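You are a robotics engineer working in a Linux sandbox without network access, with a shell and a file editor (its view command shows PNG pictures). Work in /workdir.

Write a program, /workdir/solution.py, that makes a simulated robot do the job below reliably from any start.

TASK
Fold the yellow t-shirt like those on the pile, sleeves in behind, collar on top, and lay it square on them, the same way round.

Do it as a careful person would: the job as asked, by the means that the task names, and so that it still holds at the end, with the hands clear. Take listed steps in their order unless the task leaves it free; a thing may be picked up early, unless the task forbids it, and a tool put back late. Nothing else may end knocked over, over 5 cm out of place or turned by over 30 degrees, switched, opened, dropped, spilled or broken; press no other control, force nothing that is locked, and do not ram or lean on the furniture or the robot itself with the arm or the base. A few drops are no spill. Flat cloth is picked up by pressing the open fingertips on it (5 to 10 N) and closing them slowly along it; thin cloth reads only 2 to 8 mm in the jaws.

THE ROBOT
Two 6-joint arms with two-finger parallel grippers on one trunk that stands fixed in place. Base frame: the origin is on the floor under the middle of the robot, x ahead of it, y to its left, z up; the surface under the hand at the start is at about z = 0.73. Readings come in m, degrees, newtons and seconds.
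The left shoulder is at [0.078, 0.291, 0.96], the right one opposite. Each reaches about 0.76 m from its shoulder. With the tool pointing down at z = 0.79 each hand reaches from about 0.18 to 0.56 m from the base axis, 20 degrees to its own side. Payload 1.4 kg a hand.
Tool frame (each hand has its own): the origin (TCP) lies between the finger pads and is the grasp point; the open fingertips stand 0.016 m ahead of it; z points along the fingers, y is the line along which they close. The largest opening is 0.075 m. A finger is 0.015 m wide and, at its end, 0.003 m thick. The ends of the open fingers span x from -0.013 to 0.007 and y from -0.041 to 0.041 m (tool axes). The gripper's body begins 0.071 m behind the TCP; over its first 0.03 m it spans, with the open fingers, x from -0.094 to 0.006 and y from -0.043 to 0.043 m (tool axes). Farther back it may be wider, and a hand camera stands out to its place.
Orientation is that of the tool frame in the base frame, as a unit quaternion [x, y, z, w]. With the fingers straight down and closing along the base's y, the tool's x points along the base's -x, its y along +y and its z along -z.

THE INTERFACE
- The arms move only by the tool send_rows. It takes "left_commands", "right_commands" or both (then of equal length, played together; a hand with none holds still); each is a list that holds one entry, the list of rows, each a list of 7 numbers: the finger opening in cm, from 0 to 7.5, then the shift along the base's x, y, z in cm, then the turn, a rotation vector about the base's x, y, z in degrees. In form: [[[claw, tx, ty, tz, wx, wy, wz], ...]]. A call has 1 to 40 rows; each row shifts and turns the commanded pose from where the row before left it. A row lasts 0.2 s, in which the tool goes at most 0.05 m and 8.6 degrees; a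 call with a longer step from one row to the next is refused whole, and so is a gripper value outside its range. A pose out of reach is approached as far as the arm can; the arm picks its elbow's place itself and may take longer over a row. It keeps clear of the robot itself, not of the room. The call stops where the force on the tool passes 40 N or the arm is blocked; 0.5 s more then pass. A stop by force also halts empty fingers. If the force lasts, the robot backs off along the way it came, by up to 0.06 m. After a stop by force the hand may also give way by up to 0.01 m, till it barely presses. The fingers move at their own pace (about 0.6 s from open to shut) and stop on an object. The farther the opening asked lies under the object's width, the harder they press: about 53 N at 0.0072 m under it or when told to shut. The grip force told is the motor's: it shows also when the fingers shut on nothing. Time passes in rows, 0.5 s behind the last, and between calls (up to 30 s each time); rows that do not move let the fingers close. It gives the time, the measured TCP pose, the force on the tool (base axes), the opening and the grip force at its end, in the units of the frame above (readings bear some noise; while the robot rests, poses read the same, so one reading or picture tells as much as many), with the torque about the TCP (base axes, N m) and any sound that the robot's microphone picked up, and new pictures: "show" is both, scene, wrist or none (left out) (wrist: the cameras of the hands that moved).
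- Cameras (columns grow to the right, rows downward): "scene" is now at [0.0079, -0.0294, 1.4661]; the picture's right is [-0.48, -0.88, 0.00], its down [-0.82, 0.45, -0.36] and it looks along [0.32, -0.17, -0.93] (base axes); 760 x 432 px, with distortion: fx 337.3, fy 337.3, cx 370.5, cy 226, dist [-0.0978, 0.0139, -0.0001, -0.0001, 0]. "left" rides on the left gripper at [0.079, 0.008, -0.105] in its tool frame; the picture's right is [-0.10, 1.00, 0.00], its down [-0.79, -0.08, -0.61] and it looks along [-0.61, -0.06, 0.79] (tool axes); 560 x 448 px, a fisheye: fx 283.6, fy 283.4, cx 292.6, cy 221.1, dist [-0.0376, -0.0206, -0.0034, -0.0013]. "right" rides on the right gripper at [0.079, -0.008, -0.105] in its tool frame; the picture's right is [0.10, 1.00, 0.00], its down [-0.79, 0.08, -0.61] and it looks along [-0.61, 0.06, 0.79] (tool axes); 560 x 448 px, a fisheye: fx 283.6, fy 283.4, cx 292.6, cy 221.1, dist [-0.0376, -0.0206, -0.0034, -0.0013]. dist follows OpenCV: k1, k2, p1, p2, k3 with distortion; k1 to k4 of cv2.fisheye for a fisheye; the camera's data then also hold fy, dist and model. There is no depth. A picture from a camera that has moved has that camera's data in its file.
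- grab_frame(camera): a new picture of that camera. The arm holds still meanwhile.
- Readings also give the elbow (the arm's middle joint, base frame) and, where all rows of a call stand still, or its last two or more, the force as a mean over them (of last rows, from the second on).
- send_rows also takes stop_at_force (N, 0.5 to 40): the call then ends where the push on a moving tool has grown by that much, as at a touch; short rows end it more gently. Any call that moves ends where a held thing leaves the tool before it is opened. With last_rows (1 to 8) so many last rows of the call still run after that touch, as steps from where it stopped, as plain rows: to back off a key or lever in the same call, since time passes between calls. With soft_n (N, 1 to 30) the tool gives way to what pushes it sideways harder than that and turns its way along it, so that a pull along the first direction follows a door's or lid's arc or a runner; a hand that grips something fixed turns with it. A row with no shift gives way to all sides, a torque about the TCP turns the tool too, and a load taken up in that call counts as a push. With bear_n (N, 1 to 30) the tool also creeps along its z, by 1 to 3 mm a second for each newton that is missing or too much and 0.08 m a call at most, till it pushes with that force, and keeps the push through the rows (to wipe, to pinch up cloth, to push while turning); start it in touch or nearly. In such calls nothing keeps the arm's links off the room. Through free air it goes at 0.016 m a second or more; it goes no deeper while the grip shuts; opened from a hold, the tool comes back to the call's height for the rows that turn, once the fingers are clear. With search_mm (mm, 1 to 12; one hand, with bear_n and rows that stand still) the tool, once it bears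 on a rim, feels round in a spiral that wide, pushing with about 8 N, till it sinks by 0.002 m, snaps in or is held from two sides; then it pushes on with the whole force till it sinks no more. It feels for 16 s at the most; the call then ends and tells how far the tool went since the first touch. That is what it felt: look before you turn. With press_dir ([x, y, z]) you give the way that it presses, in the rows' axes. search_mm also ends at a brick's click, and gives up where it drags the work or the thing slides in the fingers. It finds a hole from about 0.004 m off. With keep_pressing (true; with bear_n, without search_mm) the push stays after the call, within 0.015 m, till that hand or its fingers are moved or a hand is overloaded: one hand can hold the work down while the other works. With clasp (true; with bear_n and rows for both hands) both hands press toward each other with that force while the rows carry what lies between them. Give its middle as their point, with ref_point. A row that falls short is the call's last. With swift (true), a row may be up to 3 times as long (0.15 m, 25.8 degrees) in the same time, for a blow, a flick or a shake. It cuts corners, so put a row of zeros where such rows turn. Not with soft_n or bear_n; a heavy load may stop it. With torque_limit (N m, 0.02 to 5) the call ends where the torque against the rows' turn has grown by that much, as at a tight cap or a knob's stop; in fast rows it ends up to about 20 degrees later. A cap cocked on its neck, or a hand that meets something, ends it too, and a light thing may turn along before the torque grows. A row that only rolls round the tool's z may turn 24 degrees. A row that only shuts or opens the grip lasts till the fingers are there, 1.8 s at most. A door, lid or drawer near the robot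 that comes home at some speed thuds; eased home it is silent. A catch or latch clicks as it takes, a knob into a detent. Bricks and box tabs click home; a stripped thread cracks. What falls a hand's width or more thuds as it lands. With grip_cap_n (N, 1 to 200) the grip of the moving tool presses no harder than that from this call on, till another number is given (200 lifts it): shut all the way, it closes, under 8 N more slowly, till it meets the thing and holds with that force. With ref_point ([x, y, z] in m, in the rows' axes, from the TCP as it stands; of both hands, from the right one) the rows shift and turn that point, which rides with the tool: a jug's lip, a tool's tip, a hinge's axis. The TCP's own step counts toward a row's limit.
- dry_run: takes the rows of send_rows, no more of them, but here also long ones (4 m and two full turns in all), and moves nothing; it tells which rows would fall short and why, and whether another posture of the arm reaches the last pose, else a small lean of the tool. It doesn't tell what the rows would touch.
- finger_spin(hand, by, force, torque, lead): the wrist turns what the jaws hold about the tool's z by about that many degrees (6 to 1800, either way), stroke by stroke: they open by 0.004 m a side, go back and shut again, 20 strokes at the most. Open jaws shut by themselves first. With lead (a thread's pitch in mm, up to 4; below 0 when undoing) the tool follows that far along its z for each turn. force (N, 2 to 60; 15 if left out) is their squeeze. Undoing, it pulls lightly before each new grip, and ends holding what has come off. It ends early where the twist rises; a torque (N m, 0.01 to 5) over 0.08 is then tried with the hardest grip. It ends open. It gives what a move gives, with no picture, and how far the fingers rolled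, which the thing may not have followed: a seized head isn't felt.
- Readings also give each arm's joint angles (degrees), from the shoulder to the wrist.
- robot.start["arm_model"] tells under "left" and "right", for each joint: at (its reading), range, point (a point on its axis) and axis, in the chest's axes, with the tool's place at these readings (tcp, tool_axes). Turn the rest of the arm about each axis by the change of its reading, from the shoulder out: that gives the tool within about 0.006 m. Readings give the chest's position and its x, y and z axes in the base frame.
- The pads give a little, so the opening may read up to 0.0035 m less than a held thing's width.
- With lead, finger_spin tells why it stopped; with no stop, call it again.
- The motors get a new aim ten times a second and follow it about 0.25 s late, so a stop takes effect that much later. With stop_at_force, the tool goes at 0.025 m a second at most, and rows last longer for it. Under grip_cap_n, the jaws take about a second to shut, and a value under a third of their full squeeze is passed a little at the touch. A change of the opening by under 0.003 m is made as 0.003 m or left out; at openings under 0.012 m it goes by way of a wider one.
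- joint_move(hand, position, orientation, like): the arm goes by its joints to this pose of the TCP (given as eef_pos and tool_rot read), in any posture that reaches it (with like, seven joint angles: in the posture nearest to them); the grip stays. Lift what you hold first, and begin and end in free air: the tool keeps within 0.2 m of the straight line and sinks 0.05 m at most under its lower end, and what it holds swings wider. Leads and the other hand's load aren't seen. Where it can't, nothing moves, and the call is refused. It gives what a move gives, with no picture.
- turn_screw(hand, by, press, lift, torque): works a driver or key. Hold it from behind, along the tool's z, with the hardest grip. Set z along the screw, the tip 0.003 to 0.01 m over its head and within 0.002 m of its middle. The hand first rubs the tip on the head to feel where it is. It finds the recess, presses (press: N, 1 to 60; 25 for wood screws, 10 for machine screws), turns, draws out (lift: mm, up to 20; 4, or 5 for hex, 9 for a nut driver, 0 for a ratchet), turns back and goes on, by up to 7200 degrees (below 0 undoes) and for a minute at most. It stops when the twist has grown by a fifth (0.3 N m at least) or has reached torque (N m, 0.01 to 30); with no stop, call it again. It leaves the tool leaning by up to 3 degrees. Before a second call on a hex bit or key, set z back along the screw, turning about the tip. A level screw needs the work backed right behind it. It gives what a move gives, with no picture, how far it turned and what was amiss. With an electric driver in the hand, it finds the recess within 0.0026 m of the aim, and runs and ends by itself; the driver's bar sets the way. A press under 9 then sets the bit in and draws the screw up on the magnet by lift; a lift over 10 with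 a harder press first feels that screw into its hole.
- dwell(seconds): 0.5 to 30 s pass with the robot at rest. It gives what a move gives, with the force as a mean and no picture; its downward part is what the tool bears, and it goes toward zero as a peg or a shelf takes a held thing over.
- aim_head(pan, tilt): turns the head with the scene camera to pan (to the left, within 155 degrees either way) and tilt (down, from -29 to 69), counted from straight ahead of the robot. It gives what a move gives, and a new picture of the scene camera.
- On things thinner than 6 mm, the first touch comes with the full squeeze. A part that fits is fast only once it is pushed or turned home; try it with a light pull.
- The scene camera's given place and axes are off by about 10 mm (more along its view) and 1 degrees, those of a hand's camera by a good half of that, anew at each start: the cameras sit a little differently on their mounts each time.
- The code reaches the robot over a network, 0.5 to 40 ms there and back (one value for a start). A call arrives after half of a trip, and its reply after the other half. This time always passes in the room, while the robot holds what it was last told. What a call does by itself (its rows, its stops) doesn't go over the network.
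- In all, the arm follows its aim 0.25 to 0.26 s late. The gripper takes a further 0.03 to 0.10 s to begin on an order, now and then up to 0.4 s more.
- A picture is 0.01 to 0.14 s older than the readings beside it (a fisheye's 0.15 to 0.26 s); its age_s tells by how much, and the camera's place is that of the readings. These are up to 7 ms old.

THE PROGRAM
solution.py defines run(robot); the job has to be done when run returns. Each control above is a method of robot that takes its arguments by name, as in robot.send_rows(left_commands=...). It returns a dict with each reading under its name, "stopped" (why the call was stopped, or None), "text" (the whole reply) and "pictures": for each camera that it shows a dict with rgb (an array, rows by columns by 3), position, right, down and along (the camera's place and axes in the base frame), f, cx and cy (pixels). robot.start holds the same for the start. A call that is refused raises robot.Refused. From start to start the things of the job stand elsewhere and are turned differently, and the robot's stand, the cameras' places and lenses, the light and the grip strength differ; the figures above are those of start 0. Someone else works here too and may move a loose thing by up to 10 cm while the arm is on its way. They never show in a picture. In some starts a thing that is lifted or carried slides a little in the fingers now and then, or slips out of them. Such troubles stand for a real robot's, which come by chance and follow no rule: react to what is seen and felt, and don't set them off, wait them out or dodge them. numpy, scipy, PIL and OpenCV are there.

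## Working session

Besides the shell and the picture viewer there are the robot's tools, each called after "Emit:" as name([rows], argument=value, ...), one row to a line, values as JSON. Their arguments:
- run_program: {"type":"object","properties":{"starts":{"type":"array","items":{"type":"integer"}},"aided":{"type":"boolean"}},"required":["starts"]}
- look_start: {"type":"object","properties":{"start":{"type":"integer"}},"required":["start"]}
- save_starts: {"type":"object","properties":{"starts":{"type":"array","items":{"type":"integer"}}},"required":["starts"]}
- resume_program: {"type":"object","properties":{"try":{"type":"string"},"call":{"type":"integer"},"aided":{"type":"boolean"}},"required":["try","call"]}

Start 0 reads:
time: 0.0
left_eef_pos: [0.2993, 0.1559, 0.9766]
left_tool_rot: [0.004, 1.0, 0.001, 0.005]
left_wrist_force: [-0.1, -0.4, 0.0]
left_wrist_torque: [-0.01, 0.01, -0.02]
left_finger_gap: 0.075
left_finger_force: 0.1
left_joint angles: [27.2, 9.5, 0.0, 95.0, 75.1, 90.4, 26.8]
left_elbow: [0.1169, 0.271, 1.2201]
right_eef_pos: [0.3542, -0.1726, 0.9433]
right_tool_rot: [-0.001, 1.0, 0.005, 0.002]
right_wrist_force: [0.7, -0.5, 0.2]
right_wrist_torque: [0.04, 0.01, 0.01]
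right_finger_gap: 0.075
right_finger_force: 0.0
right_joint angles: [20.4, 19.7, 0.0, 89.7, 70.2, 89.5, 20.3]
right_elbow: [0.1621, -0.262, 1.2089]
chest position: [0.0001, 0.0002, 0.9601]
chest axes: [[1.0, -0.0004, 0.0], [0.0004, 1.0, 0.0], [0.0, 0.0, 1.0]]
head pan, tilt: [-28.6, 68.8]
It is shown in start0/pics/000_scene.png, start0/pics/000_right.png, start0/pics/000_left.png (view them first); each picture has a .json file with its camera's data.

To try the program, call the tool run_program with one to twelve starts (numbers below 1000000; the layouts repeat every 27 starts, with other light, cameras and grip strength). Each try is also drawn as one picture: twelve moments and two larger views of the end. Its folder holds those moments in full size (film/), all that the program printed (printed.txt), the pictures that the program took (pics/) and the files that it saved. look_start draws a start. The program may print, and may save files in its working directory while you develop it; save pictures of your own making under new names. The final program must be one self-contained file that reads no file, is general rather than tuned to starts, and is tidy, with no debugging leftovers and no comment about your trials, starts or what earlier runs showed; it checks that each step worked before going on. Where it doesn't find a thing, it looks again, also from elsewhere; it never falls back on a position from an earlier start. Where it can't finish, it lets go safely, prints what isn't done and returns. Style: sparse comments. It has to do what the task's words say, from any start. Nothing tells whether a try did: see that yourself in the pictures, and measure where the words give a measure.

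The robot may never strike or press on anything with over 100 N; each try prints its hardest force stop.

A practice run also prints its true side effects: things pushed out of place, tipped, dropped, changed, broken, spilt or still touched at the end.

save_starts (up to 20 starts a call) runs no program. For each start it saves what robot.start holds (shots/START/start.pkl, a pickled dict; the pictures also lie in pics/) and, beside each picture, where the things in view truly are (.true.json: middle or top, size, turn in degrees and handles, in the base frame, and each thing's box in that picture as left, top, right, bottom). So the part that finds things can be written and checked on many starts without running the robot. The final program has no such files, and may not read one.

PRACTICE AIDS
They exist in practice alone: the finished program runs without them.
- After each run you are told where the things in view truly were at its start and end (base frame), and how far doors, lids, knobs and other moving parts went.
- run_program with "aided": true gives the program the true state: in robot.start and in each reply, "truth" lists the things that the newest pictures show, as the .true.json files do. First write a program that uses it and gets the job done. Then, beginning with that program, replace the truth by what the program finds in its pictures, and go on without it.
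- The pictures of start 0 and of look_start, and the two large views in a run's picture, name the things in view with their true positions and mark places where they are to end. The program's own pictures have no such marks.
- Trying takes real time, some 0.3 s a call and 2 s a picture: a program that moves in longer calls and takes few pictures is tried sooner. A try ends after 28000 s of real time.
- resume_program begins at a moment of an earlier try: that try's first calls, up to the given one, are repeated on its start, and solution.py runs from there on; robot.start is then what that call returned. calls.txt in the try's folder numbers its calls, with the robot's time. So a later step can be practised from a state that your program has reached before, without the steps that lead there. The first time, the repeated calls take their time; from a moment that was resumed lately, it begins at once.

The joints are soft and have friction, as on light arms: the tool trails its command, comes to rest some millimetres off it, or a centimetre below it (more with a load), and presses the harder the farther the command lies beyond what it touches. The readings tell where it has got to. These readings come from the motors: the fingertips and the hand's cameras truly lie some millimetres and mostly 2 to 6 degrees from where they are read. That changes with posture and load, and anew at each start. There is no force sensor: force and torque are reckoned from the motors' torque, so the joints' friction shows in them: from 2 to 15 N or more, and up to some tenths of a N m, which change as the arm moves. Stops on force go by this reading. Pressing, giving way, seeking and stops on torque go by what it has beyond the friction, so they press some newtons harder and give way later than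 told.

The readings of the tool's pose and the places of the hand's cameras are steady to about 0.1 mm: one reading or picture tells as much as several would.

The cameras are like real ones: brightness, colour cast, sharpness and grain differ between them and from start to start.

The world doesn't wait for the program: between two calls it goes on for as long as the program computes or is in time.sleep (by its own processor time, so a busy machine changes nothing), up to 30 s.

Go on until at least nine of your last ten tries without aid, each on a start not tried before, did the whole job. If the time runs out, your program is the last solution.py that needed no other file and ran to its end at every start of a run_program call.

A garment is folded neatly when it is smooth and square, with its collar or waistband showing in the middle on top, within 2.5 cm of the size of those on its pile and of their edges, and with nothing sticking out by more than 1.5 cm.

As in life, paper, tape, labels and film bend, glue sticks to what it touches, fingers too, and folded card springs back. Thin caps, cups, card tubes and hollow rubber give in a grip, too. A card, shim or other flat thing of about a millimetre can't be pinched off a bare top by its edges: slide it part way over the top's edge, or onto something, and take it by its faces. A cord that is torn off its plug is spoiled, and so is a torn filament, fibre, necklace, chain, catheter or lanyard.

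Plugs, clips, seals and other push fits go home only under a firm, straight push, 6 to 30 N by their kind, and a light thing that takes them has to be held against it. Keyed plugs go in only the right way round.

```bash
cd /workdir; ls -laR . | head -50; cat start0/pics/*.json; nproc; free -g; python3 -V; pip list 2>/dev/null
```

```text
.:
total 16
drwxr-xr-x  4 agent agent 4096 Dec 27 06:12 .
drwxr-xr-x 22 root  root  4096 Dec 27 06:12 ..
drwxr-xr-x  2 agent agent 4096 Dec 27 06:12 pics
drwxr-xr-x  3 agent agent 4096 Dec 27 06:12 start0

./pics:
total 8
drwxr-xr-x 2 agent agent 4096 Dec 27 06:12 .
drwxr-xr-x 4 agent agent 4096 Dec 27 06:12 ..

./start0:
total 12
drwxr-xr-x 3 agent agent 4096 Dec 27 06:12 .
drwxr-xr-x 4 agent agent 4096 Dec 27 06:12 ..
drwxr-xr-x 2 agent agent 4096 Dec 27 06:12 pics

./start0/pics:
total 1140
drwxr-xr-x 2 agent agent   4096 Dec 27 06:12 .
drwxr-xr-x 3 agent agent   4096 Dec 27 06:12 ..
-rw-r--r-- 1 agent agent    278 Jan  1  1970 000_left.json
-rw-r--r-- 1 agent agent 323067 Jan  1  1970 000_left.png
-rw-r--r-- 1 agent agent    276 Jan  1  1970 000_right.json
-rw-r--r-- 1 agent agent 374445 Jan  1  1970 000_right.png
-rw-r--r-- 1 agent agent    279 Jan  1  1970 000_scene.json
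-rw-r--r-- 1 agent agent 444900 Jan  1  1970 000_scene.png
{"position": [0.2189, 0.1639, 1.0813], "right": [0.1041, 0.9945, 0.0046], "down": [0.7796, -0.0845, 0.6206], "along": [0.6176, -0.0611, -0.7841], "f": 283.6, "cx": 292.6, "cy": 221.1, "fy": 283.4, "dist": [-0.0376, -0.0206, -0.0034, -0.0013], "model": "fisheye", "age_s": 0.207}{"position": [0.274, -0.1808, 1.0486], "right": [-0.0987, 0.995, 0.0123], "down": [0.7844, 0.0703, 0.6162], "along": [0.6123, 0.0705, -0.7875], "f": 283.6, "cx": 292.6, "cy": 221.1, "fy": 283.4, "dist": [-0.0376, -0.0206, -0.0034, -0.0013], "model": "fisheye", "age_s": 0.214}{"position": [0.0079, -0.0294, 1.4661], "right": [-0.4791, -0.8778, 0.0], "down": [-0.8181, 0.4465, -0.3624], "along": [0.3181, -0.1736, -0.932], "f": 337.3, "cx": 370.5, "cy": 226.0, "fy": 337.3, "dist": [-0.0978, 0.0139, -0.0001, -0.0001, 0], "model": "radial", "age_s": 0.141}2
               total        used        free      shared  buff/cache   available
Mem:               3           0           3           0           0           3
Swap:              0           0           0
Python 3.13.15
```

View /workdir/start0/pics/000_scene.png

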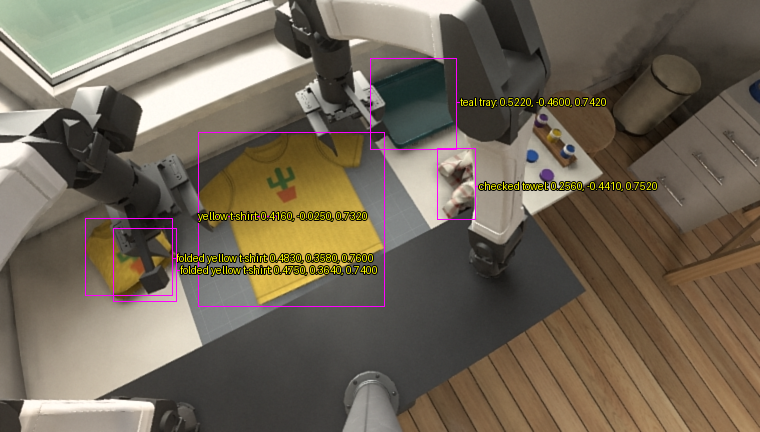

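View /workdir/start0/pics/000_left.png

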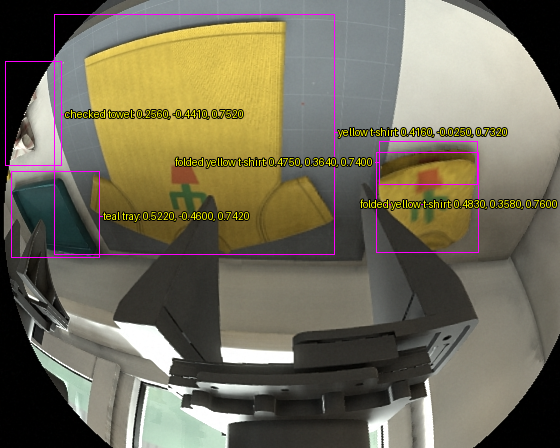

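View /workdir/start0/pics/000_right.png

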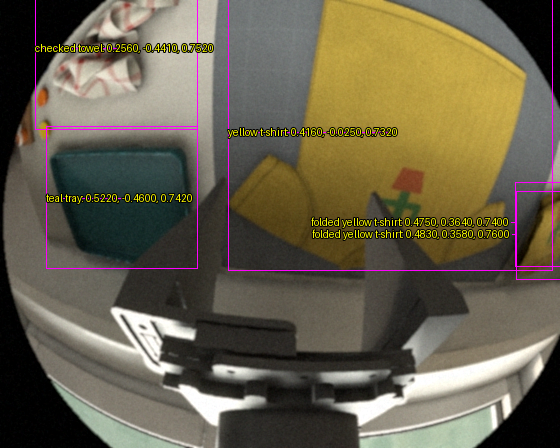

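Emit:
save_starts(starts=[0,1,2,3,4,5,6,7,8,9,10,11,12,13])

```text
shots/0: start.pkl, pics/000_scene.true.json, pics/000_right.true.json, pics/000_left.true.json
shots/1: start.pkl, pics/000_scene.true.json, pics/000_right.true.json, pics/000_left.true.json
shots/2: start.pkl, pics/000_scene.true.json, pics/000_right.true.json, pics/000_left.true.json
shots/3: start.pkl, pics/000_scene.true.json, pics/000_right.true.json, pics/000_left.true.json
shots/4: start.pkl, pics/000_scene.true.json, pics/000_right.true.json, pics/000_left.true.json
shots/5: start.pkl, pics/000_scene.true.json, pics/000_right.true.json, pics/000_left.true.json
shots/6: start.pkl, pics/000_scene.true.json, pics/000_right.true.json, pics/000_left.true.json
shots/7: start.pkl, pics/000_scene.true.json, pics/000_right.true.json, pics/000_left.true.json
shots/8: start.pkl, pics/000_scene.true.json, pics/000_right.true.json, pics/000_left.true.json
shots/9: start.pkl, pics/000_scene.true.json, pics/000_right.true.json, pics/000_left.true.json
shots/10: start.pkl, pics/000_scene.true.json, pics/000_right.true.json, pics/000_left.true.json
shots/11: start.pkl, pics/000_scene.true.json, pics/000_right.true.json, pics/000_left.true.json
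shots/12: start.pkl, pics/000_scene.true.json, pics/000_right.true.json, pics/000_left.true.json
shots/13: start.pkl, pics/000_scene.true.json, pics/000_right.true.json, pics/000_left.true.json
```

Emit:
look_start(start=1)

```text
time: 0.0
left_eef_pos: [0.3224, 0.0901, 0.9686]
left_tool_rot: [0.002, 1.0, 0.002, 0.003]
left_wrist_force: [-0.4, 0.9, 0.5]
left_wrist_torque: [0.0, -0.03, -0.03]
left_finger_gap: 0.0749
left_finger_force: 0.1
left_joint angles: [34.6, 21.9, 0.0, 80.9, 77.0, 90.4, 34.5]
left_elbow: [0.157, 0.233, 1.2052]
right_eef_pos: [0.3496, -0.2307, 0.9989]
right_tool_rot: [-0.001, 1.0, 0.004, 0.002]
right_wrist_force: [-0.9, -1.3, 0.8]
right_wrist_torque: [0.01, -0.02, -0.02]
right_finger_gap: 0.0749
right_finger_force: 0.0
right_joint angles: [11.5, 15.0, 0.0, 83.2, 81.4, 89.6, 11.4]
right_elbow: [0.1469, -0.2819, 1.215]
chest position: [0.0, -0.0001, 0.9601]
chest axes: [[1.0, 0.0, 0.0], [0.0, 1.0, 0.0], [0.0, 0.0, 1.0]]
head pan, tilt: [-15.3, 65.2]
pictures: runs/002_start1/pics/000_scene.png, runs/002_start1/pics/000_right.png, runs/002_start1/pics/000_left.png
```

```bash
cd /workdir; ls shots/0 shots/0/pics; cat shots/0/pics/000_scene.true.json; echo; python3 -c "
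import pickle
s=pickle.load(open('shots/0/start.pkl','rb'))
for k,v in s.items():
    if k=='pictures':
        for c,p in v.items(): print(c,{a:(b if a!='rgb' else b.shape) for a,b in p.items()})
    else: print(k,':',v)
"
```

```text
shots/0:
pics
start.pkl

shots/0/pics:
000_left.json
000_left.png
000_left.true.json
000_right.json
000_right.png
000_right.true.json
000_scene.json
000_scene.png
000_scene.true.json
{"time_s": 0.0, "things": [{"name": "yellow t-shirt", "centre": [0.416, -0.025, 0.732], "corners": [[0.507, -0.26, 0.733], [0.527, 0.2, 0.733], [0.218, 0.134, 0.732], [0.204, -0.167, 0.732]], "top_z": 0.739, "own_corners": [[0.218, 0.134, 0.732], [0.204, -0.167, 0.732], [0.507, -0.26, 0.733], [0.527, 0.2, 0.733]], "lies_open": 1.0, "neck": [0.596, -0.033, 0.732], "box": [198, 132, 384, 306]}, {"name": "checked towel", "centre": [0.256, -0.441, 0.752], "corners": [[0.277, -0.58, 0.731], [0.321, -0.559, 0.731], [0.225, -0.335, 0.731], [0.169, -0.407, 0.731]], "top_z": 0.798, "own_corners": [[0.225, -0.335, 0.731], [0.184, -0.404, 0.731], [0.321, -0.559, 0.731], [0.336, -0.385, 0.737]], "lies_open": 0.22, "box": [437, 148, 475, 219]}, {"name": "folded yellow t-shirt", "centre": [0.483, 0.358, 0.76], "size": [0.18, 0.199, 0.02], "yaw": -74.0, "tilt": 0, "foot_top_z": [0.75, 0.771], "box": [85, 218, 172, 295]}, {"name": "folded yellow t-shirt", "centre": [0.475, 0.364, 0.74], "size": [0.18, 0.199, 0.02], "yaw": -77.0, "tilt": 0, "foot_top_z": [0.727, 0.752], "box": [113, 228, 176, 301]}, {"name": "teal tray", "centre": [0.522, -0.46, 0.742], "size": [0.28, 0.215, 0.025], "yaw": -90.0, "tilt": 0, "foot_top_z": [0.73, 0.755], "box": [370, 58, 456, 149]}]}
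stopped : None
text : time: 0.0
left_eef_pos: [0.2993, 0.1559, 0.9766]
left_tool_rot: [0.004, 1.0, 0.001, 0.005]
left_wrist_force: [-0.1, -0.4, 0.0]
left_wrist_torque: [-0.01, 0.01, -0.02]
left_finger_gap: 0.075
left_finger_force: 0.1
left_joint angles: [27.2, 9.5, 0.0, 95.0, 75.1, 90.4, 26.8]
left_elbow: [0.1169, 0.271, 1.2201]
right_eef_pos: [0.3542, -0.1726, 0.9433]
right_tool_rot: [-0.001, 1.0, 0.005, 0.002]
right_wrist_force: [0.7, -0.5, 0.2]
right_wrist_torque: [0.04, 0.01, 0.01]
right_finger_gap: 0.075
right_finger_force: 0.0
right_joint angles: [20.4, 19.7, 0.0, 89.7, 70.2, 89.5, 20.3]
right_elbow: [0.1621, -0.262, 1.2089]
chest position: [0.0001, 0.0002, 0.9601]
chest axes: [[1.0, -0.0004, 0.0], [0.0004, 1.0, 0.0], [0.0, 0.0, 1.0]]
head pan, tilt: [-28.6, 68.8]
time : 0.0
left_eef_pos : [0.2993, 0.1559, 0.9766]
left_tool_rot : [0.004, 1.0, 0.001, 0.005]
left_wrist_force : [-0.1, -0.4, 0.0]
left_wrist_torque : [-0.01, 0.01, -0.02]
left_finger_gap : 0.075
left_finger_force : 0.1
left_joint angles : [27.2, 9.5, 0.0, 95.0, 75.1, 90.4, 26.8]
left_elbow : [0.1169, 0.271, 1.2201]
right_eef_pos : [0.3542, -0.1726, 0.9433]
right_tool_rot : [-0.001, 1.0, 0.005, 0.002]
right_wrist_force : [0.7, -0.5, 0.2]
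right_wrist_torque : [0.04, 0.01, 0.01]
right_finger_gap : 0.075
right_finger_force : 0.0
right_joint angles : [20.4, 19.7, 0.0, 89.7, 70.2, 89.5, 20.3]
right_elbow : [0.1621, -0.262, 1.2089]
chest position : [0.0001, 0.0002, 0.9601]
chest axes : [[1.0, -0.0004, 0.0], [0.0004, 1.0, 0.0], [0.0, 0.0, 1.0]]
head pan, tilt : [-28.6, 68.8]
scene {'position': array([ 0.0079, -0.0294,  1.4661]), 'right': array([-0.4791, -0.8778,  0.    ]), 'down': array([-0.8181,  0.4465, -0.3624]), 'along': array([ 0.3181, -0.1736, -0.932 ]), 'f': 337.3, 'cx': 370.5, 'cy': 226.0, 'fy': 337.3, 'dist': array([-0.0978,  0.0139, -0.0001, -0.0001,  0.    ]), 'model': 'radial', 'age_s': 0.141, 'rgb': (432, 760, 3)}
right {'position': array([ 0.274 , -0.1808,  1.0486]), 'right': array([-0.0987,  0.995 ,  0.0123]), 'down': array([0.7844, 0.0703, 0.6162]), 'along': array([ 0.6123,  0.0705, -0.7875]), 'f': 283.6, 'cx': 292.6, 'cy': 221.1, 'fy': 283.4, 'dist': array([-0.0376, -0.0206, -0.0034, -0.0013]), 'model': 'fisheye', 'age_s': 0.214, 'rgb': (448, 560, 3)}
left {'position': array([0.2189, 0.1639, 1.0813]), 'right': array([0.1041, 0.9945, 0.0046]), 'down': array([ 0.7796, -0.0845,  0.6206]), 'along': array([ 0.6176, -0.0611, -0.7841]), 'f': 283.6, 'cx': 292.6, 'cy': 221.1, 'fy': 283.4, 'dist': array([-0.0376, -0.0206, -0.0034, -0.0013]), 'model': 'fisheye', 'age_s': 0.207, 'rgb': (448, 560, 3)}
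arm_model : {'left': {'at': [27.18, 9.51, 0.0, 94.96, 75.06, 90.35, 26.85], 'range': [[-148.0, 173.0], [-88.0, 118.0], [0.0, 0.0], [2.0, 175.0], [-88.0, 88.0], [2.0, 178.0], [-118.0, 118.0]], 'point': [[0.06, 0.3, -0.0409], [0.0778, 0.2908, 0.0], [0.0778, 0.2908, 0.0], [0.1166, 0.2709, 0.2604], [0.3409, 0.1557, 0.2572], [0.3766, 0.1374, 0.1836], [0.3419, 0.1555, 0.148]], 'axis': [[0.0, 0.0, -1.0], [0.4568, 0.8896, 0.0], [0.0, 0.0, 0.0], [0.4568, 0.8896, 0.0], [0.4568, 0.8896, 0.0], [0.8896, -0.4568, 0.0082], [-0.0102, -0.0017, 0.9999]], 'slides': [False, False, False, False, False, False, False], 'tcp': [0.2992, 0.156, 0.0165], 'tool_axes': [[-0.9999, 0.0058, -0.0101], [0.0058, 1.0, 0.0018], [0.0102, 0.0017, -0.9999]]}, 'right': {'at': [20.43, 19.71, 0.0, 89.71, 70.2, 89.48, 20.3], 'range': [[-148.0, 173.0], [-88.0, 118.0], [0.0, 0.0], [2.0, 175.0], [-88.0, 88.0], [2.0, 178.0], [-118.0, 118.0]], 'point': [[0.06, -0.3, -0.0409], [0.0787, -0.293, 0.0], [0.0787, -0.293, 0.0], [0.1622, -0.2619, 0.2485], [0.3974, -0.1743, 0.2237], [0.4349, -0.1603, 0.1499], [0.398, -0.1737, 0.1144]], 'axis': [[0.0, 0.0, 1.0], [-0.3491, 0.9371, 0.0], [0.0, 0.0, 0.0], [-0.3491, 0.9371, 0.0], [-0.3491, 0.9371, 0.0], [-0.9371, -0.3491, -0.0066], [0.0031, 0.0108, -0.9999]], 'slides': [False, False, False, False, False, False, False], 'tcp': [0.3544, -0.1724, -0.0168], 'tool_axes': [[-1.0, -0.0023, -0.0031], [-0.0024, 0.9999, 0.0108], [0.0031, 0.0108, -0.9999]]}}
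```

Emit:
save_starts(starts=[14,15,16,17,18,19,20,21,22,23,24,25,26])

```text
shots/14: start.pkl, pics/000_scene.true.json, pics/000_right.true.json, pics/000_left.true.json
shots/15: start.pkl, pics/000_scene.true.json, pics/000_right.true.json, pics/000_left.true.json
shots/16: start.pkl, pics/000_scene.true.json, pics/000_right.true.json, pics/000_left.true.json
shots/17: start.pkl, pics/000_scene.true.json, pics/000_right.true.json, pics/000_left.true.json
shots/18: start.pkl, pics/000_scene.true.json, pics/000_right.true.json, pics/000_left.true.json
shots/19: start.pkl, pics/000_scene.true.json, pics/000_right.true.json, pics/000_left.true.json
shots/20: start.pkl, pics/000_scene.true.json, pics/000_right.true.json, pics/000_left.true.json
shots/21: start.pkl, pics/000_scene.true.json, pics/000_right.true.json, pics/000_left.true.json
shots/22: start.pkl, pics/000_scene.true.json, pics/000_right.true.json, pics/000_left.true.json
shots/23: start.pkl, pics/000_scene.true.json, pics/000_right.true.json, pics/000_left.true.json
shots/24: start.pkl, pics/000_scene.true.json, pics/000_right.true.json, pics/000_left.true.json
shots/25: start.pkl, pics/000_scene.true.json, pics/000_right.true.json, pics/000_left.true.json
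shots/26: start.pkl, pics/000_scene.true.json, pics/000_right.true.json, pics/000_left.true.json
```

```bash
cd /workdir; mkdir -p v; python3 -c "
import json,numpy as np
from PIL import Image, ImageDraw
for s in range(27):
    d={}
    for c in ['scene','left','right']:
        t=json.load(open(f'shots/{s}/pics/000_{c}.true.json'))['things']
        for x in t: d[(x['name'],tuple(x['centre']))]=x
    print('--',s)
    for x in d.values():
        if 'own_corners' in x and 'shirt' in x['name']:
            o=np.array(x['own_corners'])[:,:2]; n=np.array(x['neck'][:2]); h=(o[0]+o[1])/2
            print('  ',x['name'],x['centre'],'hemw %.3f span %.3f len %.3f ang %.1f'%(np.linalg.norm(o[0]-o[1]),np.linalg.norm(o[2]-o[3]),np.linalg.norm(n-h),np.degrees(np.arctan2(*(n-h)[::-1]))),'neck',n,'hem',h, x['lies_open'],x['top_z'])
        elif 'shirt' in x['name']:
            print('  ',x['name'],x['centre'],x.get('size'),x.get('yaw'),x.get('foot_top_z'))
        else: print('     ',x['name'],x['centre'],x.get('size'))
for k in range(3):
    W=Image.new('RGB',(760*3,432*3))
    for i in range(9):
        im=Image.open(f'shots/{k*9+i}/pics/000_scene.png').convert('RGB'); ImageDraw.Draw(im).text((5,5),str(k*9+i),fill='red')
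        W.paste(im,(i%3*760,i//3*432))
    W.save(f'v/all{k}.png')
"
```

```text
-- 0
   yellow t-shirt [0.416, -0.025, 0.732] hemw 0.301 span 0.460 len 0.385 ang -2.5 neck [ 0.596 -0.033] hem [ 0.211  -0.0165] 1.0 0.739
      checked towel [0.256, -0.441, 0.752] None
   folded yellow t-shirt [0.483, 0.358, 0.76] [0.18, 0.199, 0.02] -74.0 [0.75, 0.771]
   folded yellow t-shirt [0.475, 0.364, 0.74] [0.18, 0.199, 0.02] -77.0 [0.727, 0.752]
      teal tray [0.522, -0.46, 0.742] [0.28, 0.215, 0.025]
-- 1
   yellow t-shirt [0.476, -0.083, 0.732] hemw 0.302 span 0.461 len 0.385 ang -10.6 neck [ 0.653 -0.116] hem [ 0.2745 -0.0455] 1.0 0.739
      checked towel [0.357, -0.491, 0.752] None
   folded yellow t-shirt [0.499, 0.364, 0.76] [0.18, 0.199, 0.02] -117.0 [0.75, 0.771]
   folded yellow t-shirt [0.49, 0.371, 0.74] [0.18, 0.199, 0.02] -119.0 [0.727, 0.752]
-- 2
   yellow t-shirt [0.426, 0.018, 0.732] hemw 0.301 span 0.460 len 0.384 ang 11.3 neck [0.602 0.053] hem [ 0.225  -0.0225] 1.0 0.739
      checked towel [0.306, -0.391, 0.752] None
   folded yellow t-shirt [0.348, 0.448, 0.76] [0.18, 0.199, 0.02] -83.0 [0.75, 0.771]
   folded yellow t-shirt [0.342, 0.455, 0.74] [0.18, 0.199, 0.02] -86.0 [0.727, 0.752]
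-- 3
   yellow t-shirt [0.403, -0.061, 0.732] hemw 0.301 span 0.460 len 0.385 ang 1.6 neck [ 0.583 -0.056] hem [ 0.198  -0.0665] 1.0 0.739
   folded yellow t-shirt [0.376, 0.347, 0.76] [0.18, 0.199, 0.02] -85.0 [0.75, 0.771]
      checked towel [0.256, -0.441, 0.752] None
   folded yellow t-shirt [0.37, 0.352, 0.74] [0.18, 0.199, 0.02] -88.0 [0.727, 0.752]
      teal tray [0.522, -0.46, 0.742] [0.28, 0.215, 0.025]
-- 4
   yellow t-shirt [0.401, -0.084, 0.732] hemw 0.301 span 0.460 len 0.385 ang -2.2 neck [ 0.581 -0.091] hem [ 0.196  -0.0765] 1.0 0.739
   folded yellow t-shirt [0.351, 0.29, 0.76] [0.18, 0.199, 0.02] -82.0 [0.75, 0.771]
   folded yellow t-shirt [0.344, 0.297, 0.74] [0.18, 0.199, 0.02] -85.0 [0.727, 0.752]
      checked towel [0.256, -0.541, 0.752] None
      teal tray [0.522, -0.56, 0.742] [0.28, 0.215, 0.025]
-- 5
   yellow t-shirt [0.382, -0.122, 0.732] hemw 0.301 span 0.460 len 0.385 ang 2.8 neck [ 0.562 -0.113] hem [ 0.177  -0.1315] 1.0 0.739
   folded yellow t-shirt [0.356, 0.284, 0.76] [0.18, 0.199, 0.02] -103.0 [0.75, 0.771]
   folded yellow t-shirt [0.349, 0.29, 0.74] [0.18, 0.199, 0.02] -106.0 [0.727, 0.752]
      checked towel [0.307, -0.541, 0.752] None
-- 6
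   yellow t-shirt [0.382, 0.021, 0.732] hemw 0.301 span 0.461 len 0.385 ang -1.3 neck [0.562 0.017] hem [0.177  0.0255] 1.0 0.739
      checked towel [0.257, -0.391, 0.752] None
   folded yellow t-shirt [0.408, 0.45, 0.76] [0.18, 0.199, 0.02] -84.0 [0.75, 0.771]
   folded yellow t-shirt [0.401, 0.457, 0.74] [0.18, 0.199, 0.02] -87.0 [0.727, 0.752]
      teal tray [0.522, -0.41, 0.742] [0.28, 0.215, 0.025]
-- 7
   yellow t-shirt [0.492, -0.072, 0.732] hemw 0.301 span 0.461 len 0.385 ang 6.6 neck [ 0.671 -0.051] hem [ 0.2885 -0.0955] 1.0 0.739
      checked towel [0.356, -0.492, 0.752] None
   folded yellow t-shirt [0.512, 0.317, 0.76] [0.18, 0.199, 0.02] -104.0 [0.75, 0.771]
   folded yellow t-shirt [0.505, 0.323, 0.74] [0.18, 0.199, 0.02] -107.0 [0.727, 0.752]
-- 8
   yellow t-shirt [0.425, 0.026, 0.732] hemw 0.301 span 0.460 len 0.385 ang 1.6 neck [0.605 0.031] hem [0.22   0.0205] 1.0 0.739
   folded yellow t-shirt [0.388, 0.383, 0.76] [0.18, 0.199, 0.02] -67.0 [0.75, 0.771]
   folded yellow t-shirt [0.38, 0.389, 0.74] [0.18, 0.199, 0.02] -70.0 [0.727, 0.752]
      checked towel [0.256, -0.441, 0.752] None
      teal tray [0.522, -0.46, 0.742] [0.28, 0.215, 0.025]
-- 9
   yellow t-shirt [0.455, -0.098, 0.732] hemw 0.302 span 0.461 len 0.386 ang 8.8 neck [ 0.633 -0.071] hem [ 0.252 -0.13 ] 1.0 0.739
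   folded yellow t-shirt [0.529, 0.25, 0.76] [0.18, 0.199, 0.02] -74.0 [0.75, 0.771]
   folded yellow t-shirt [0.521, 0.256, 0.74] [0.18, 0.199, 0.02] -77.0 [0.727, 0.752]
      checked towel [0.306, -0.541, 0.752] None
-- 10
   yellow t-shirt [0.411, -0.02, 0.732] hemw 0.301 span 0.461 len 0.386 ang -1.3 neck [ 0.591 -0.024] hem [ 0.2055 -0.0155] 1.0 0.739
      checked towel [0.256, -0.441, 0.752] None
   folded yellow t-shirt [0.394, 0.407, 0.76] [0.18, 0.199, 0.02] -96.0 [0.75, 0.771]
   folded yellow t-shirt [0.388, 0.412, 0.74] [0.18, 0.199, 0.02] -99.0 [0.727, 0.752]
      teal tray [0.522, -0.46, 0.742] [0.28, 0.215, 0.025]
-- 11
   yellow t-shirt [0.382, -0.053, 0.732] hemw 0.301 span 0.460 len 0.385 ang 2.5 neck [ 0.562 -0.045] hem [ 0.177  -0.0615] 1.0 0.739
   folded yellow t-shirt [0.422, 0.313, 0.76] [0.18, 0.199, 0.02] -75.0 [0.75, 0.771]
   folded yellow t-shirt [0.415, 0.32, 0.74] [0.18, 0.199, 0.02] -77.0 [0.727, 0.752]
      checked towel [0.306, -0.491, 0.752] None
      teal tray [0.572, -0.51, 0.742] [0.28, 0.215, 0.025]
-- 12
   yellow t-shirt [0.406, 0.053, 0.732] hemw 0.301 span 0.460 len 0.385 ang 2.5 neck [0.586 0.061] hem [0.2015 0.0445] 1.0 0.739
      checked towel [0.256, -0.341, 0.752] None
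   folded yellow t-shirt [0.414, 0.509, 0.76] [0.18, 0.199, 0.02] -110.0 [0.75, 0.771]
   folded yellow t-shirt [0.406, 0.515, 0.74] [0.18, 0.199, 0.02] -113.0 [0.727, 0.752]
-- 13
   yellow t-shirt [0.381, -0.046, 0.732] hemw 0.301 span 0.461 len 0.385 ang -0.7 neck [ 0.561 -0.048] hem [ 0.176  -0.0435] 1.0 0.739
      checked towel [0.306, -0.441, 0.752] None
   folded yellow t-shirt [0.394, 0.434, 0.76] [0.18, 0.199, 0.02] -121.0 [0.75, 0.771]
   folded yellow t-shirt [0.385, 0.444, 0.74] [0.18, 0.199, 0.02] -124.0 [0.727, 0.752]
      teal tray [0.572, -0.46, 0.742] [0.28, 0.215, 0.025]
-- 14
   yellow t-shirt [0.385, -0.056, 0.732] hemw 0.301 span 0.461 len 0.385 ang 1.6 neck [ 0.565 -0.051] hem [ 0.18   -0.0615] 1.0 0.739
      checked towel [0.306, -0.441, 0.752] None
   folded yellow t-shirt [0.381, 0.391, 0.76] [0.18, 0.199, 0.02] -115.0 [0.75, 0.771]
   folded yellow t-shirt [0.373, 0.398, 0.74] [0.18, 0.199, 0.02] -118.0 [0.727, 0.752]
      teal tray [0.572, -0.46, 0.742] [0.28, 0.215, 0.025]
-- 15
   yellow t-shirt [0.461, 0.089, 0.732] hemw 0.301 span 0.460 len 0.385 ang -1.0 neck [0.641 0.086] hem [0.256  0.0925] 1.0 0.739
      checked towel [0.356, -0.342, 0.752] None
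   folded yellow t-shirt [0.364, 0.475, 0.76] [0.18, 0.199, 0.02] -88.0 [0.75, 0.771]
   folded yellow t-shirt [0.358, 0.479, 0.74] [0.18, 0.199, 0.02] -91.0 [0.727, 0.752]
-- 16
   yellow t-shirt [0.466, -0.034, 0.732] hemw 0.301 span 0.460 len 0.386 ang -3.9 neck [ 0.646 -0.047] hem [ 0.261 -0.021] 1.0 0.739
   folded yellow t-shirt [0.321, 0.321, 0.76] [0.18, 0.199, 0.02] -82.0 [0.75, 0.771]
   folded yellow t-shirt [0.314, 0.328, 0.74] [0.18, 0.199, 0.02] -85.0 [0.727, 0.752]
      checked towel [0.306, -0.491, 0.752] None
-- 17
   yellow t-shirt [0.472, 0.069, 0.732] hemw 0.301 span 0.461 len 0.385 ang 3.2 neck [0.652 0.079] hem [0.2675 0.0575] 1.0 0.739
      checked towel [0.356, -0.392, 0.752] None
   folded yellow t-shirt [0.493, 0.47, 0.76] [0.18, 0.199, 0.02] -100.0 [0.75, 0.771]
   folded yellow t-shirt [0.486, 0.476, 0.74] [0.18, 0.199, 0.02] -103.0 [0.727, 0.752]
-- 18
   yellow t-shirt [0.462, -0.008, 0.732] hemw 0.301 span 0.460 len 0.386 ang 1.6 neck [ 0.642 -0.003] hem [ 0.2565 -0.0135] 1.0 0.739
   folded yellow t-shirt [0.346, 0.38, 0.76] [0.18, 0.199, 0.02] -74.0 [0.75, 0.771]
   folded yellow t-shirt [0.339, 0.387, 0.74] [0.18, 0.199, 0.02] -77.0 [0.727, 0.752]
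      checked towel [0.307, -0.441, 0.752] None
-- 19
   yellow t-shirt [0.409, 0.01, 0.732] hemw 0.301 span 0.460 len 0.385 ang 2.3 neck [0.589 0.017] hem [0.204  0.0015] 1.0 0.739
      checked towel [0.256, -0.441, 0.752] None
   folded yellow t-shirt [0.468, 0.353, 0.76] [0.18, 0.199, 0.02] -84.0 [0.75, 0.771]
   folded yellow t-shirt [0.462, 0.359, 0.74] [0.18, 0.199, 0.02] -86.0 [0.727, 0.752]
-- 20
   yellow t-shirt [0.406, -0.05, 0.732] hemw 0.301 span 0.460 len 0.385 ang -4.3 neck [ 0.585 -0.063] hem [ 0.2015 -0.034 ] 1.0 0.739
   folded yellow t-shirt [0.316, 0.335, 0.76] [0.18, 0.199, 0.02] -79.0 [0.75, 0.771]
   folded yellow t-shirt [0.309, 0.341, 0.74] [0.18, 0.199, 0.02] -81.0 [0.727, 0.752]
      checked towel [0.256, -0.491, 0.752] None
-- 21
   yellow t-shirt [0.4, -0.119, 0.732] hemw 0.301 span 0.460 len 0.385 ang -11.1 neck [ 0.576 -0.154] hem [ 0.1985 -0.08  ] 1.0 0.739
   folded yellow t-shirt [0.376, 0.265, 0.76] [0.18, 0.199, 0.02] -63.0 [0.75, 0.771]
   folded yellow t-shirt [0.367, 0.268, 0.74] [0.18, 0.199, 0.02] -66.0 [0.727, 0.752]
      checked towel [0.256, -0.541, 0.752] None
-- 22
   yellow t-shirt [0.494, -0.13, 0.732] hemw 0.301 span 0.460 len 0.385 ang -4.6 neck [ 0.673 -0.144] hem [ 0.2895 -0.113 ] 1.0 0.739
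      checked towel [0.356, -0.542, 0.752] None
   folded yellow t-shirt [0.511, 0.274, 0.76] [0.18, 0.199, 0.02] -58.0 [0.75, 0.771]
   folded yellow t-shirt [0.501, 0.273, 0.74] [0.18, 0.199, 0.02] -60.0 [0.727, 0.752]
-- 23
   yellow t-shirt [0.424, -0.065, 0.732] hemw 0.302 span 0.460 len 0.384 ang 4.1 neck [ 0.603 -0.052] hem [ 0.2195 -0.0795] 1.0 0.739
      checked towel [0.256, -0.491, 0.752] None
   folded yellow t-shirt [0.396, 0.335, 0.76] [0.18, 0.199, 0.02] -92.0 [0.75, 0.771]
   folded yellow t-shirt [0.39, 0.339, 0.74] [0.18, 0.199, 0.02] -95.0 [0.727, 0.752]
      teal tray [0.522, -0.51, 0.742] [0.28, 0.215, 0.025]
-- 24
   yellow t-shirt [0.424, 0.062, 0.732] hemw 0.301 span 0.461 len 0.385 ang -8.1 neck [0.602 0.037] hem [0.221 0.091] 1.0 0.739
   folded yellow t-shirt [0.551, 0.469, 0.76] [0.18, 0.199, 0.02] -88.0 [0.75, 0.771]
      checked towel [0.306, -0.391, 0.752] None
   folded yellow t-shirt [0.545, 0.473, 0.74] [0.18, 0.199, 0.02] -90.0 [0.727, 0.752]
-- 25
   yellow t-shirt [0.394, 0.031, 0.732] hemw 0.300 span 0.461 len 0.385 ang 9.7 neck [0.571 0.061] hem [ 0.1915 -0.004 ] 1.0 0.739
   folded yellow t-shirt [0.331, 0.464, 0.76] [0.18, 0.199, 0.02] -102.0 [0.75, 0.771]
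      checked towel [0.256, -0.391, 0.752] None
   folded yellow t-shirt [0.323, 0.47, 0.74] [0.18, 0.199, 0.02] -104.0 [0.727, 0.752]
-- 26
   yellow t-shirt [0.406, -0.012, 0.732] hemw 0.301 span 0.461 len 0.385 ang -0.2 neck [ 0.586 -0.013] hem [ 0.201  -0.0115] 1.0 0.739
   folded yellow t-shirt [0.273, 0.429, 0.76] [0.18, 0.199, 0.02] -83.0 [0.75, 0.771]
   folded yellow t-shirt [0.266, 0.435, 0.74] [0.18, 0.199, 0.02] -86.0 [0.727, 0.752]
      checked towel [0.256, -0.441, 0.752] None
```

View /workdir/v/all0.png

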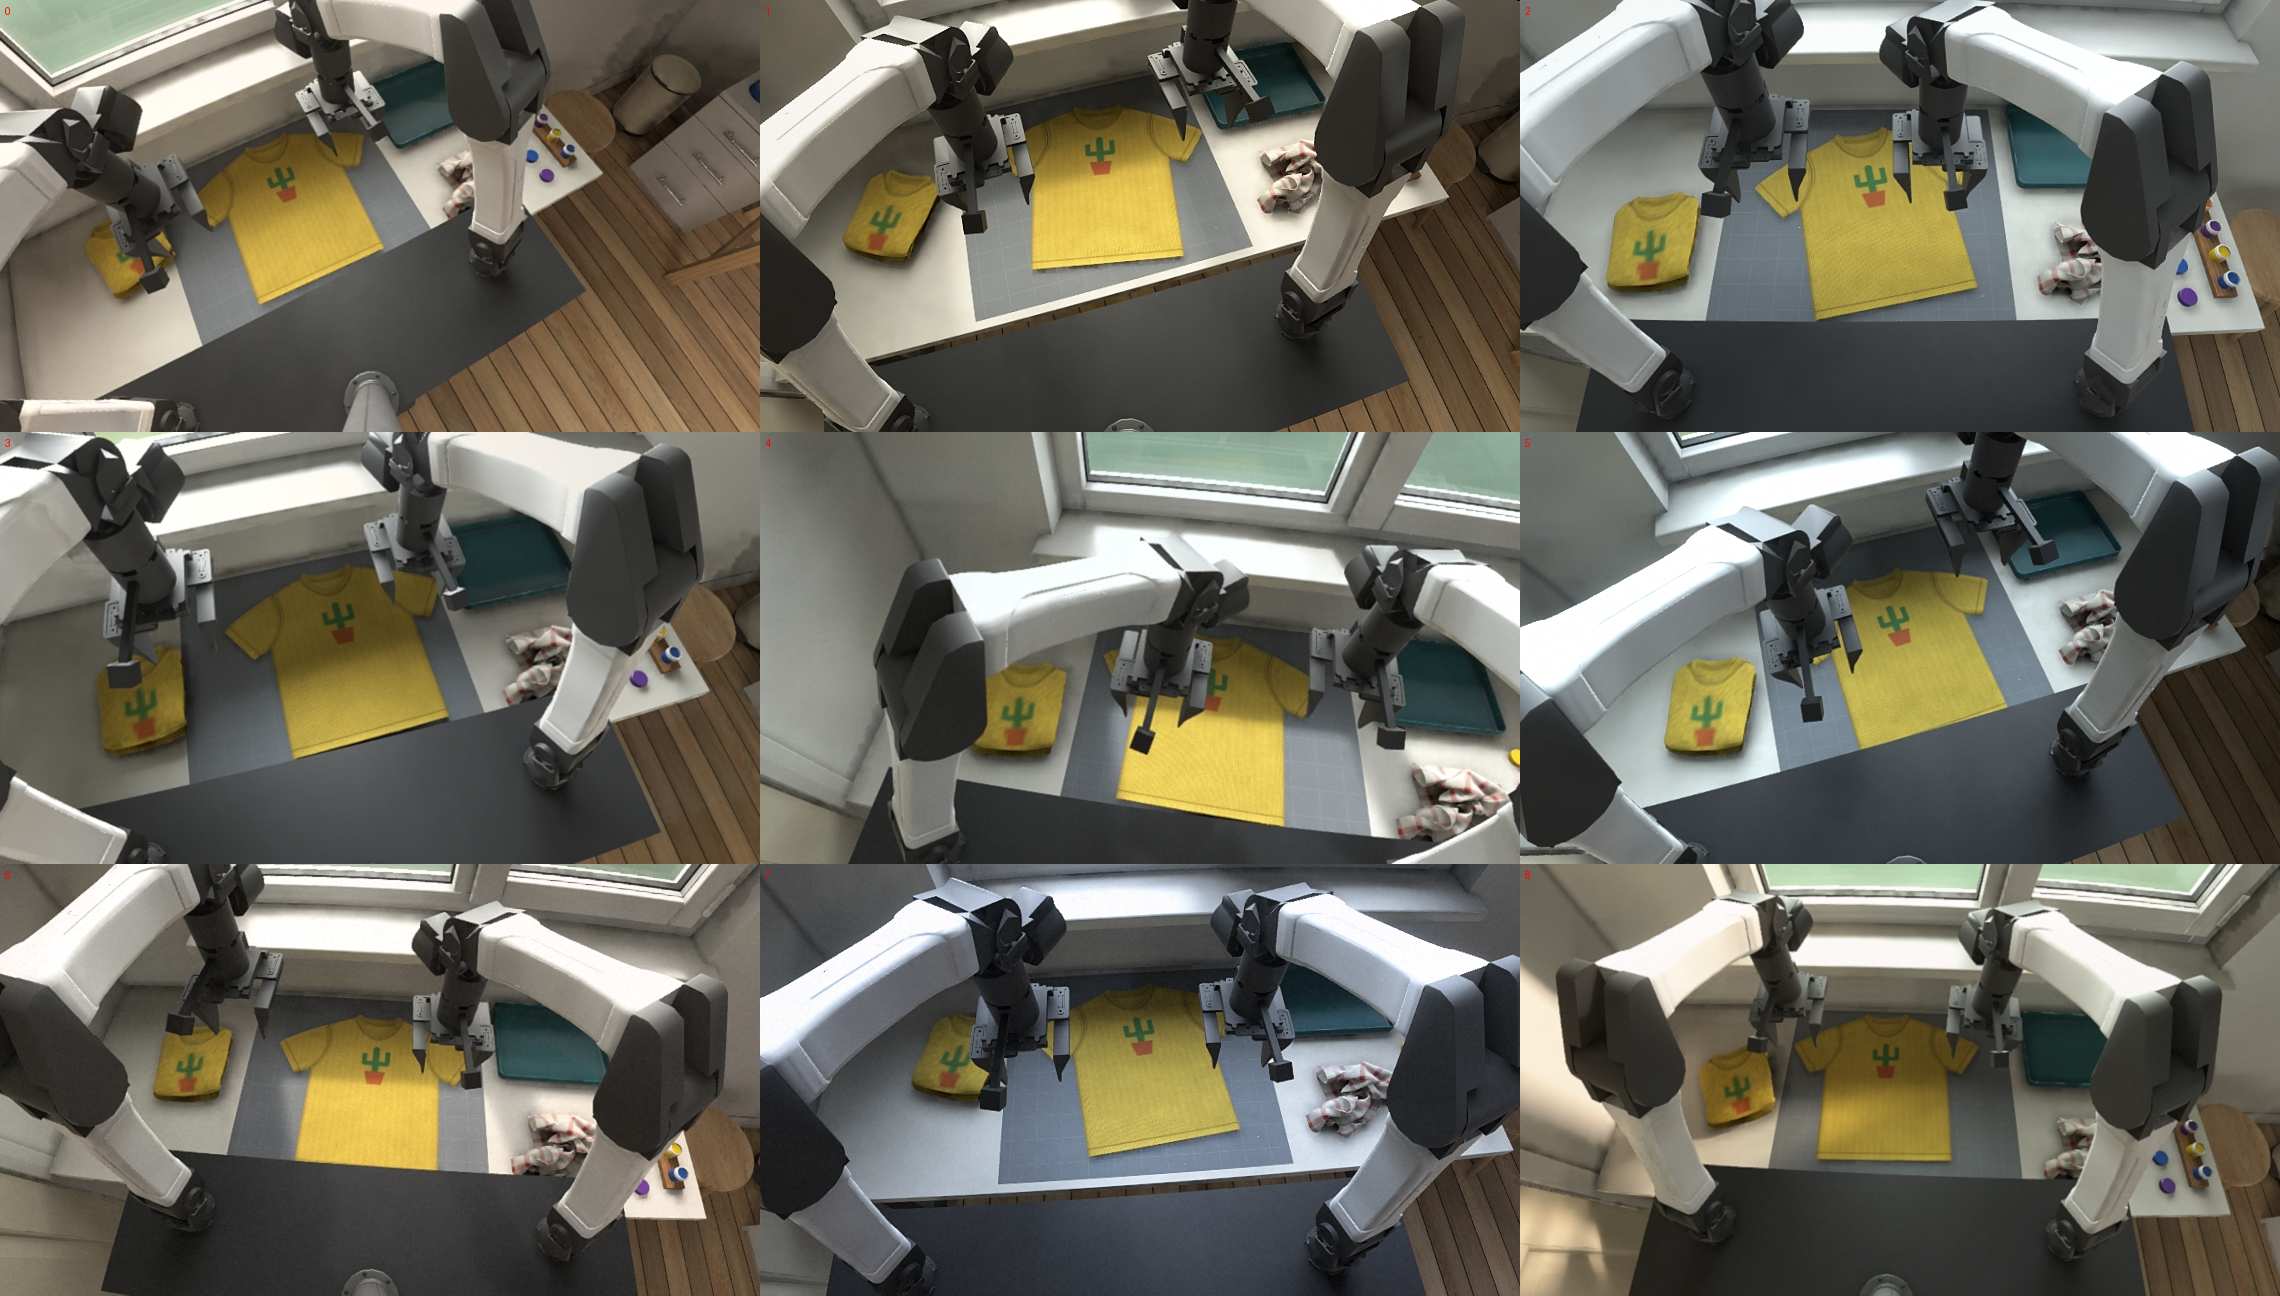

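```bash
cd /workdir; cat > lib.py <<'EOF'
import numpy as np, cv2, json, pickle
from PIL import Image
def project(cam, P):
    P=np.asarray(P,float); d=P-np.asarray(cam['position'])
    x=d@np.asarray(cam['right']); y=d@np.asarray(cam['down']); z=d@np.asarray(cam['along'])
    k=cam['dist']
    if cam['model']=='fisheye':
        r=np.hypot(x,y)+1e-12; th=np.arctan2(r,z); t2=th*th
        td=th*(1+t2*(k[0]+t2*(k[1]+t2*(k[2]+t2*k[3])))); u=td*x/r; v=td*y/r; ok=th<1.2
    else:
        zz=np.maximum(z,1e-6); a=x/zz; b=y/zz; r2=a*a+b*b; s=1+r2*(k[0]+r2*(k[1]+r2*k[4]))
        u=a*s+2*k[2]*a*b+k[3]*(r2+2*a*a); v=b*s+k[2]*(r2+2*b*b)+2*k[3]*a*b; ok=(z>0)&(r2<3.5)
    return np.where(ok,cam['f']*u+cam['cx'],-9), np.where(ok,cam['fy']*v+cam['cy'],-9)
def topview(cam,z=0.732,x=(0.1,0.8),y=(-0.5,0.7),res=0.001):
    X,Y=np.meshgrid(np.arange(x[1],x[0],-res),np.arange(y[1],y[0],-res),indexing='ij')
    u,v=project(cam,np.stack([X,Y,np.full_like(X,z)],-1))
    return cv2.remap(np.ascontiguousarray(cam['rgb']),u.astype('f4'),v.astype('f4'),cv2.INTER_CUBIC)
def grid(im,x,y,res,step=0.05):
    im=im.copy()
    for gx in np.arange(np.ceil(x[0]/step),x[1]/step)*step:
        r=int(round((x[1]-gx)/res)); im[min(r,im.shape[0]-1),::6]=(255,0,255); cv2.putText(im,'%.2f'%gx,(0,r),0,0.4,(255,0,0))
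    for gy in np.arange(np.ceil(y[0]/step),y[1]/step)*step:
        c=int(round((y[1]-gy)/res)); im[::6,min(c,im.shape[1]-1)]=(255,0,255); cv2.putText(im,'%.2f'%gy,(c,12),0,0.35,(255,0,0))
    return im
def load(p):
    c=json.load(open(p+'.json')); c['rgb']=np.array(Image.open(p+'.png').convert('RGB')); return c
EOF
python3 -c "
from lib import *
c=load('shots/8/pics/000_scene')
x=(0.1,0.8);y=(-0.5,0.7)
Image.fromarray(grid(topview(c,res=0.0008),x,y,0.0008)).save('v/t.png')
ims=[Image.open(f'shots/{s}/pics/000_left.png').convert('RGB') for s in (2,4,6,16,20,26)]
W=Image.new('RGB',(560*3,448*2))
for i,im in enumerate(ims): W.paste(im,(i%3*560,i//3*448))
W.save('v/l.png')
"
```

```text
(no output)
```

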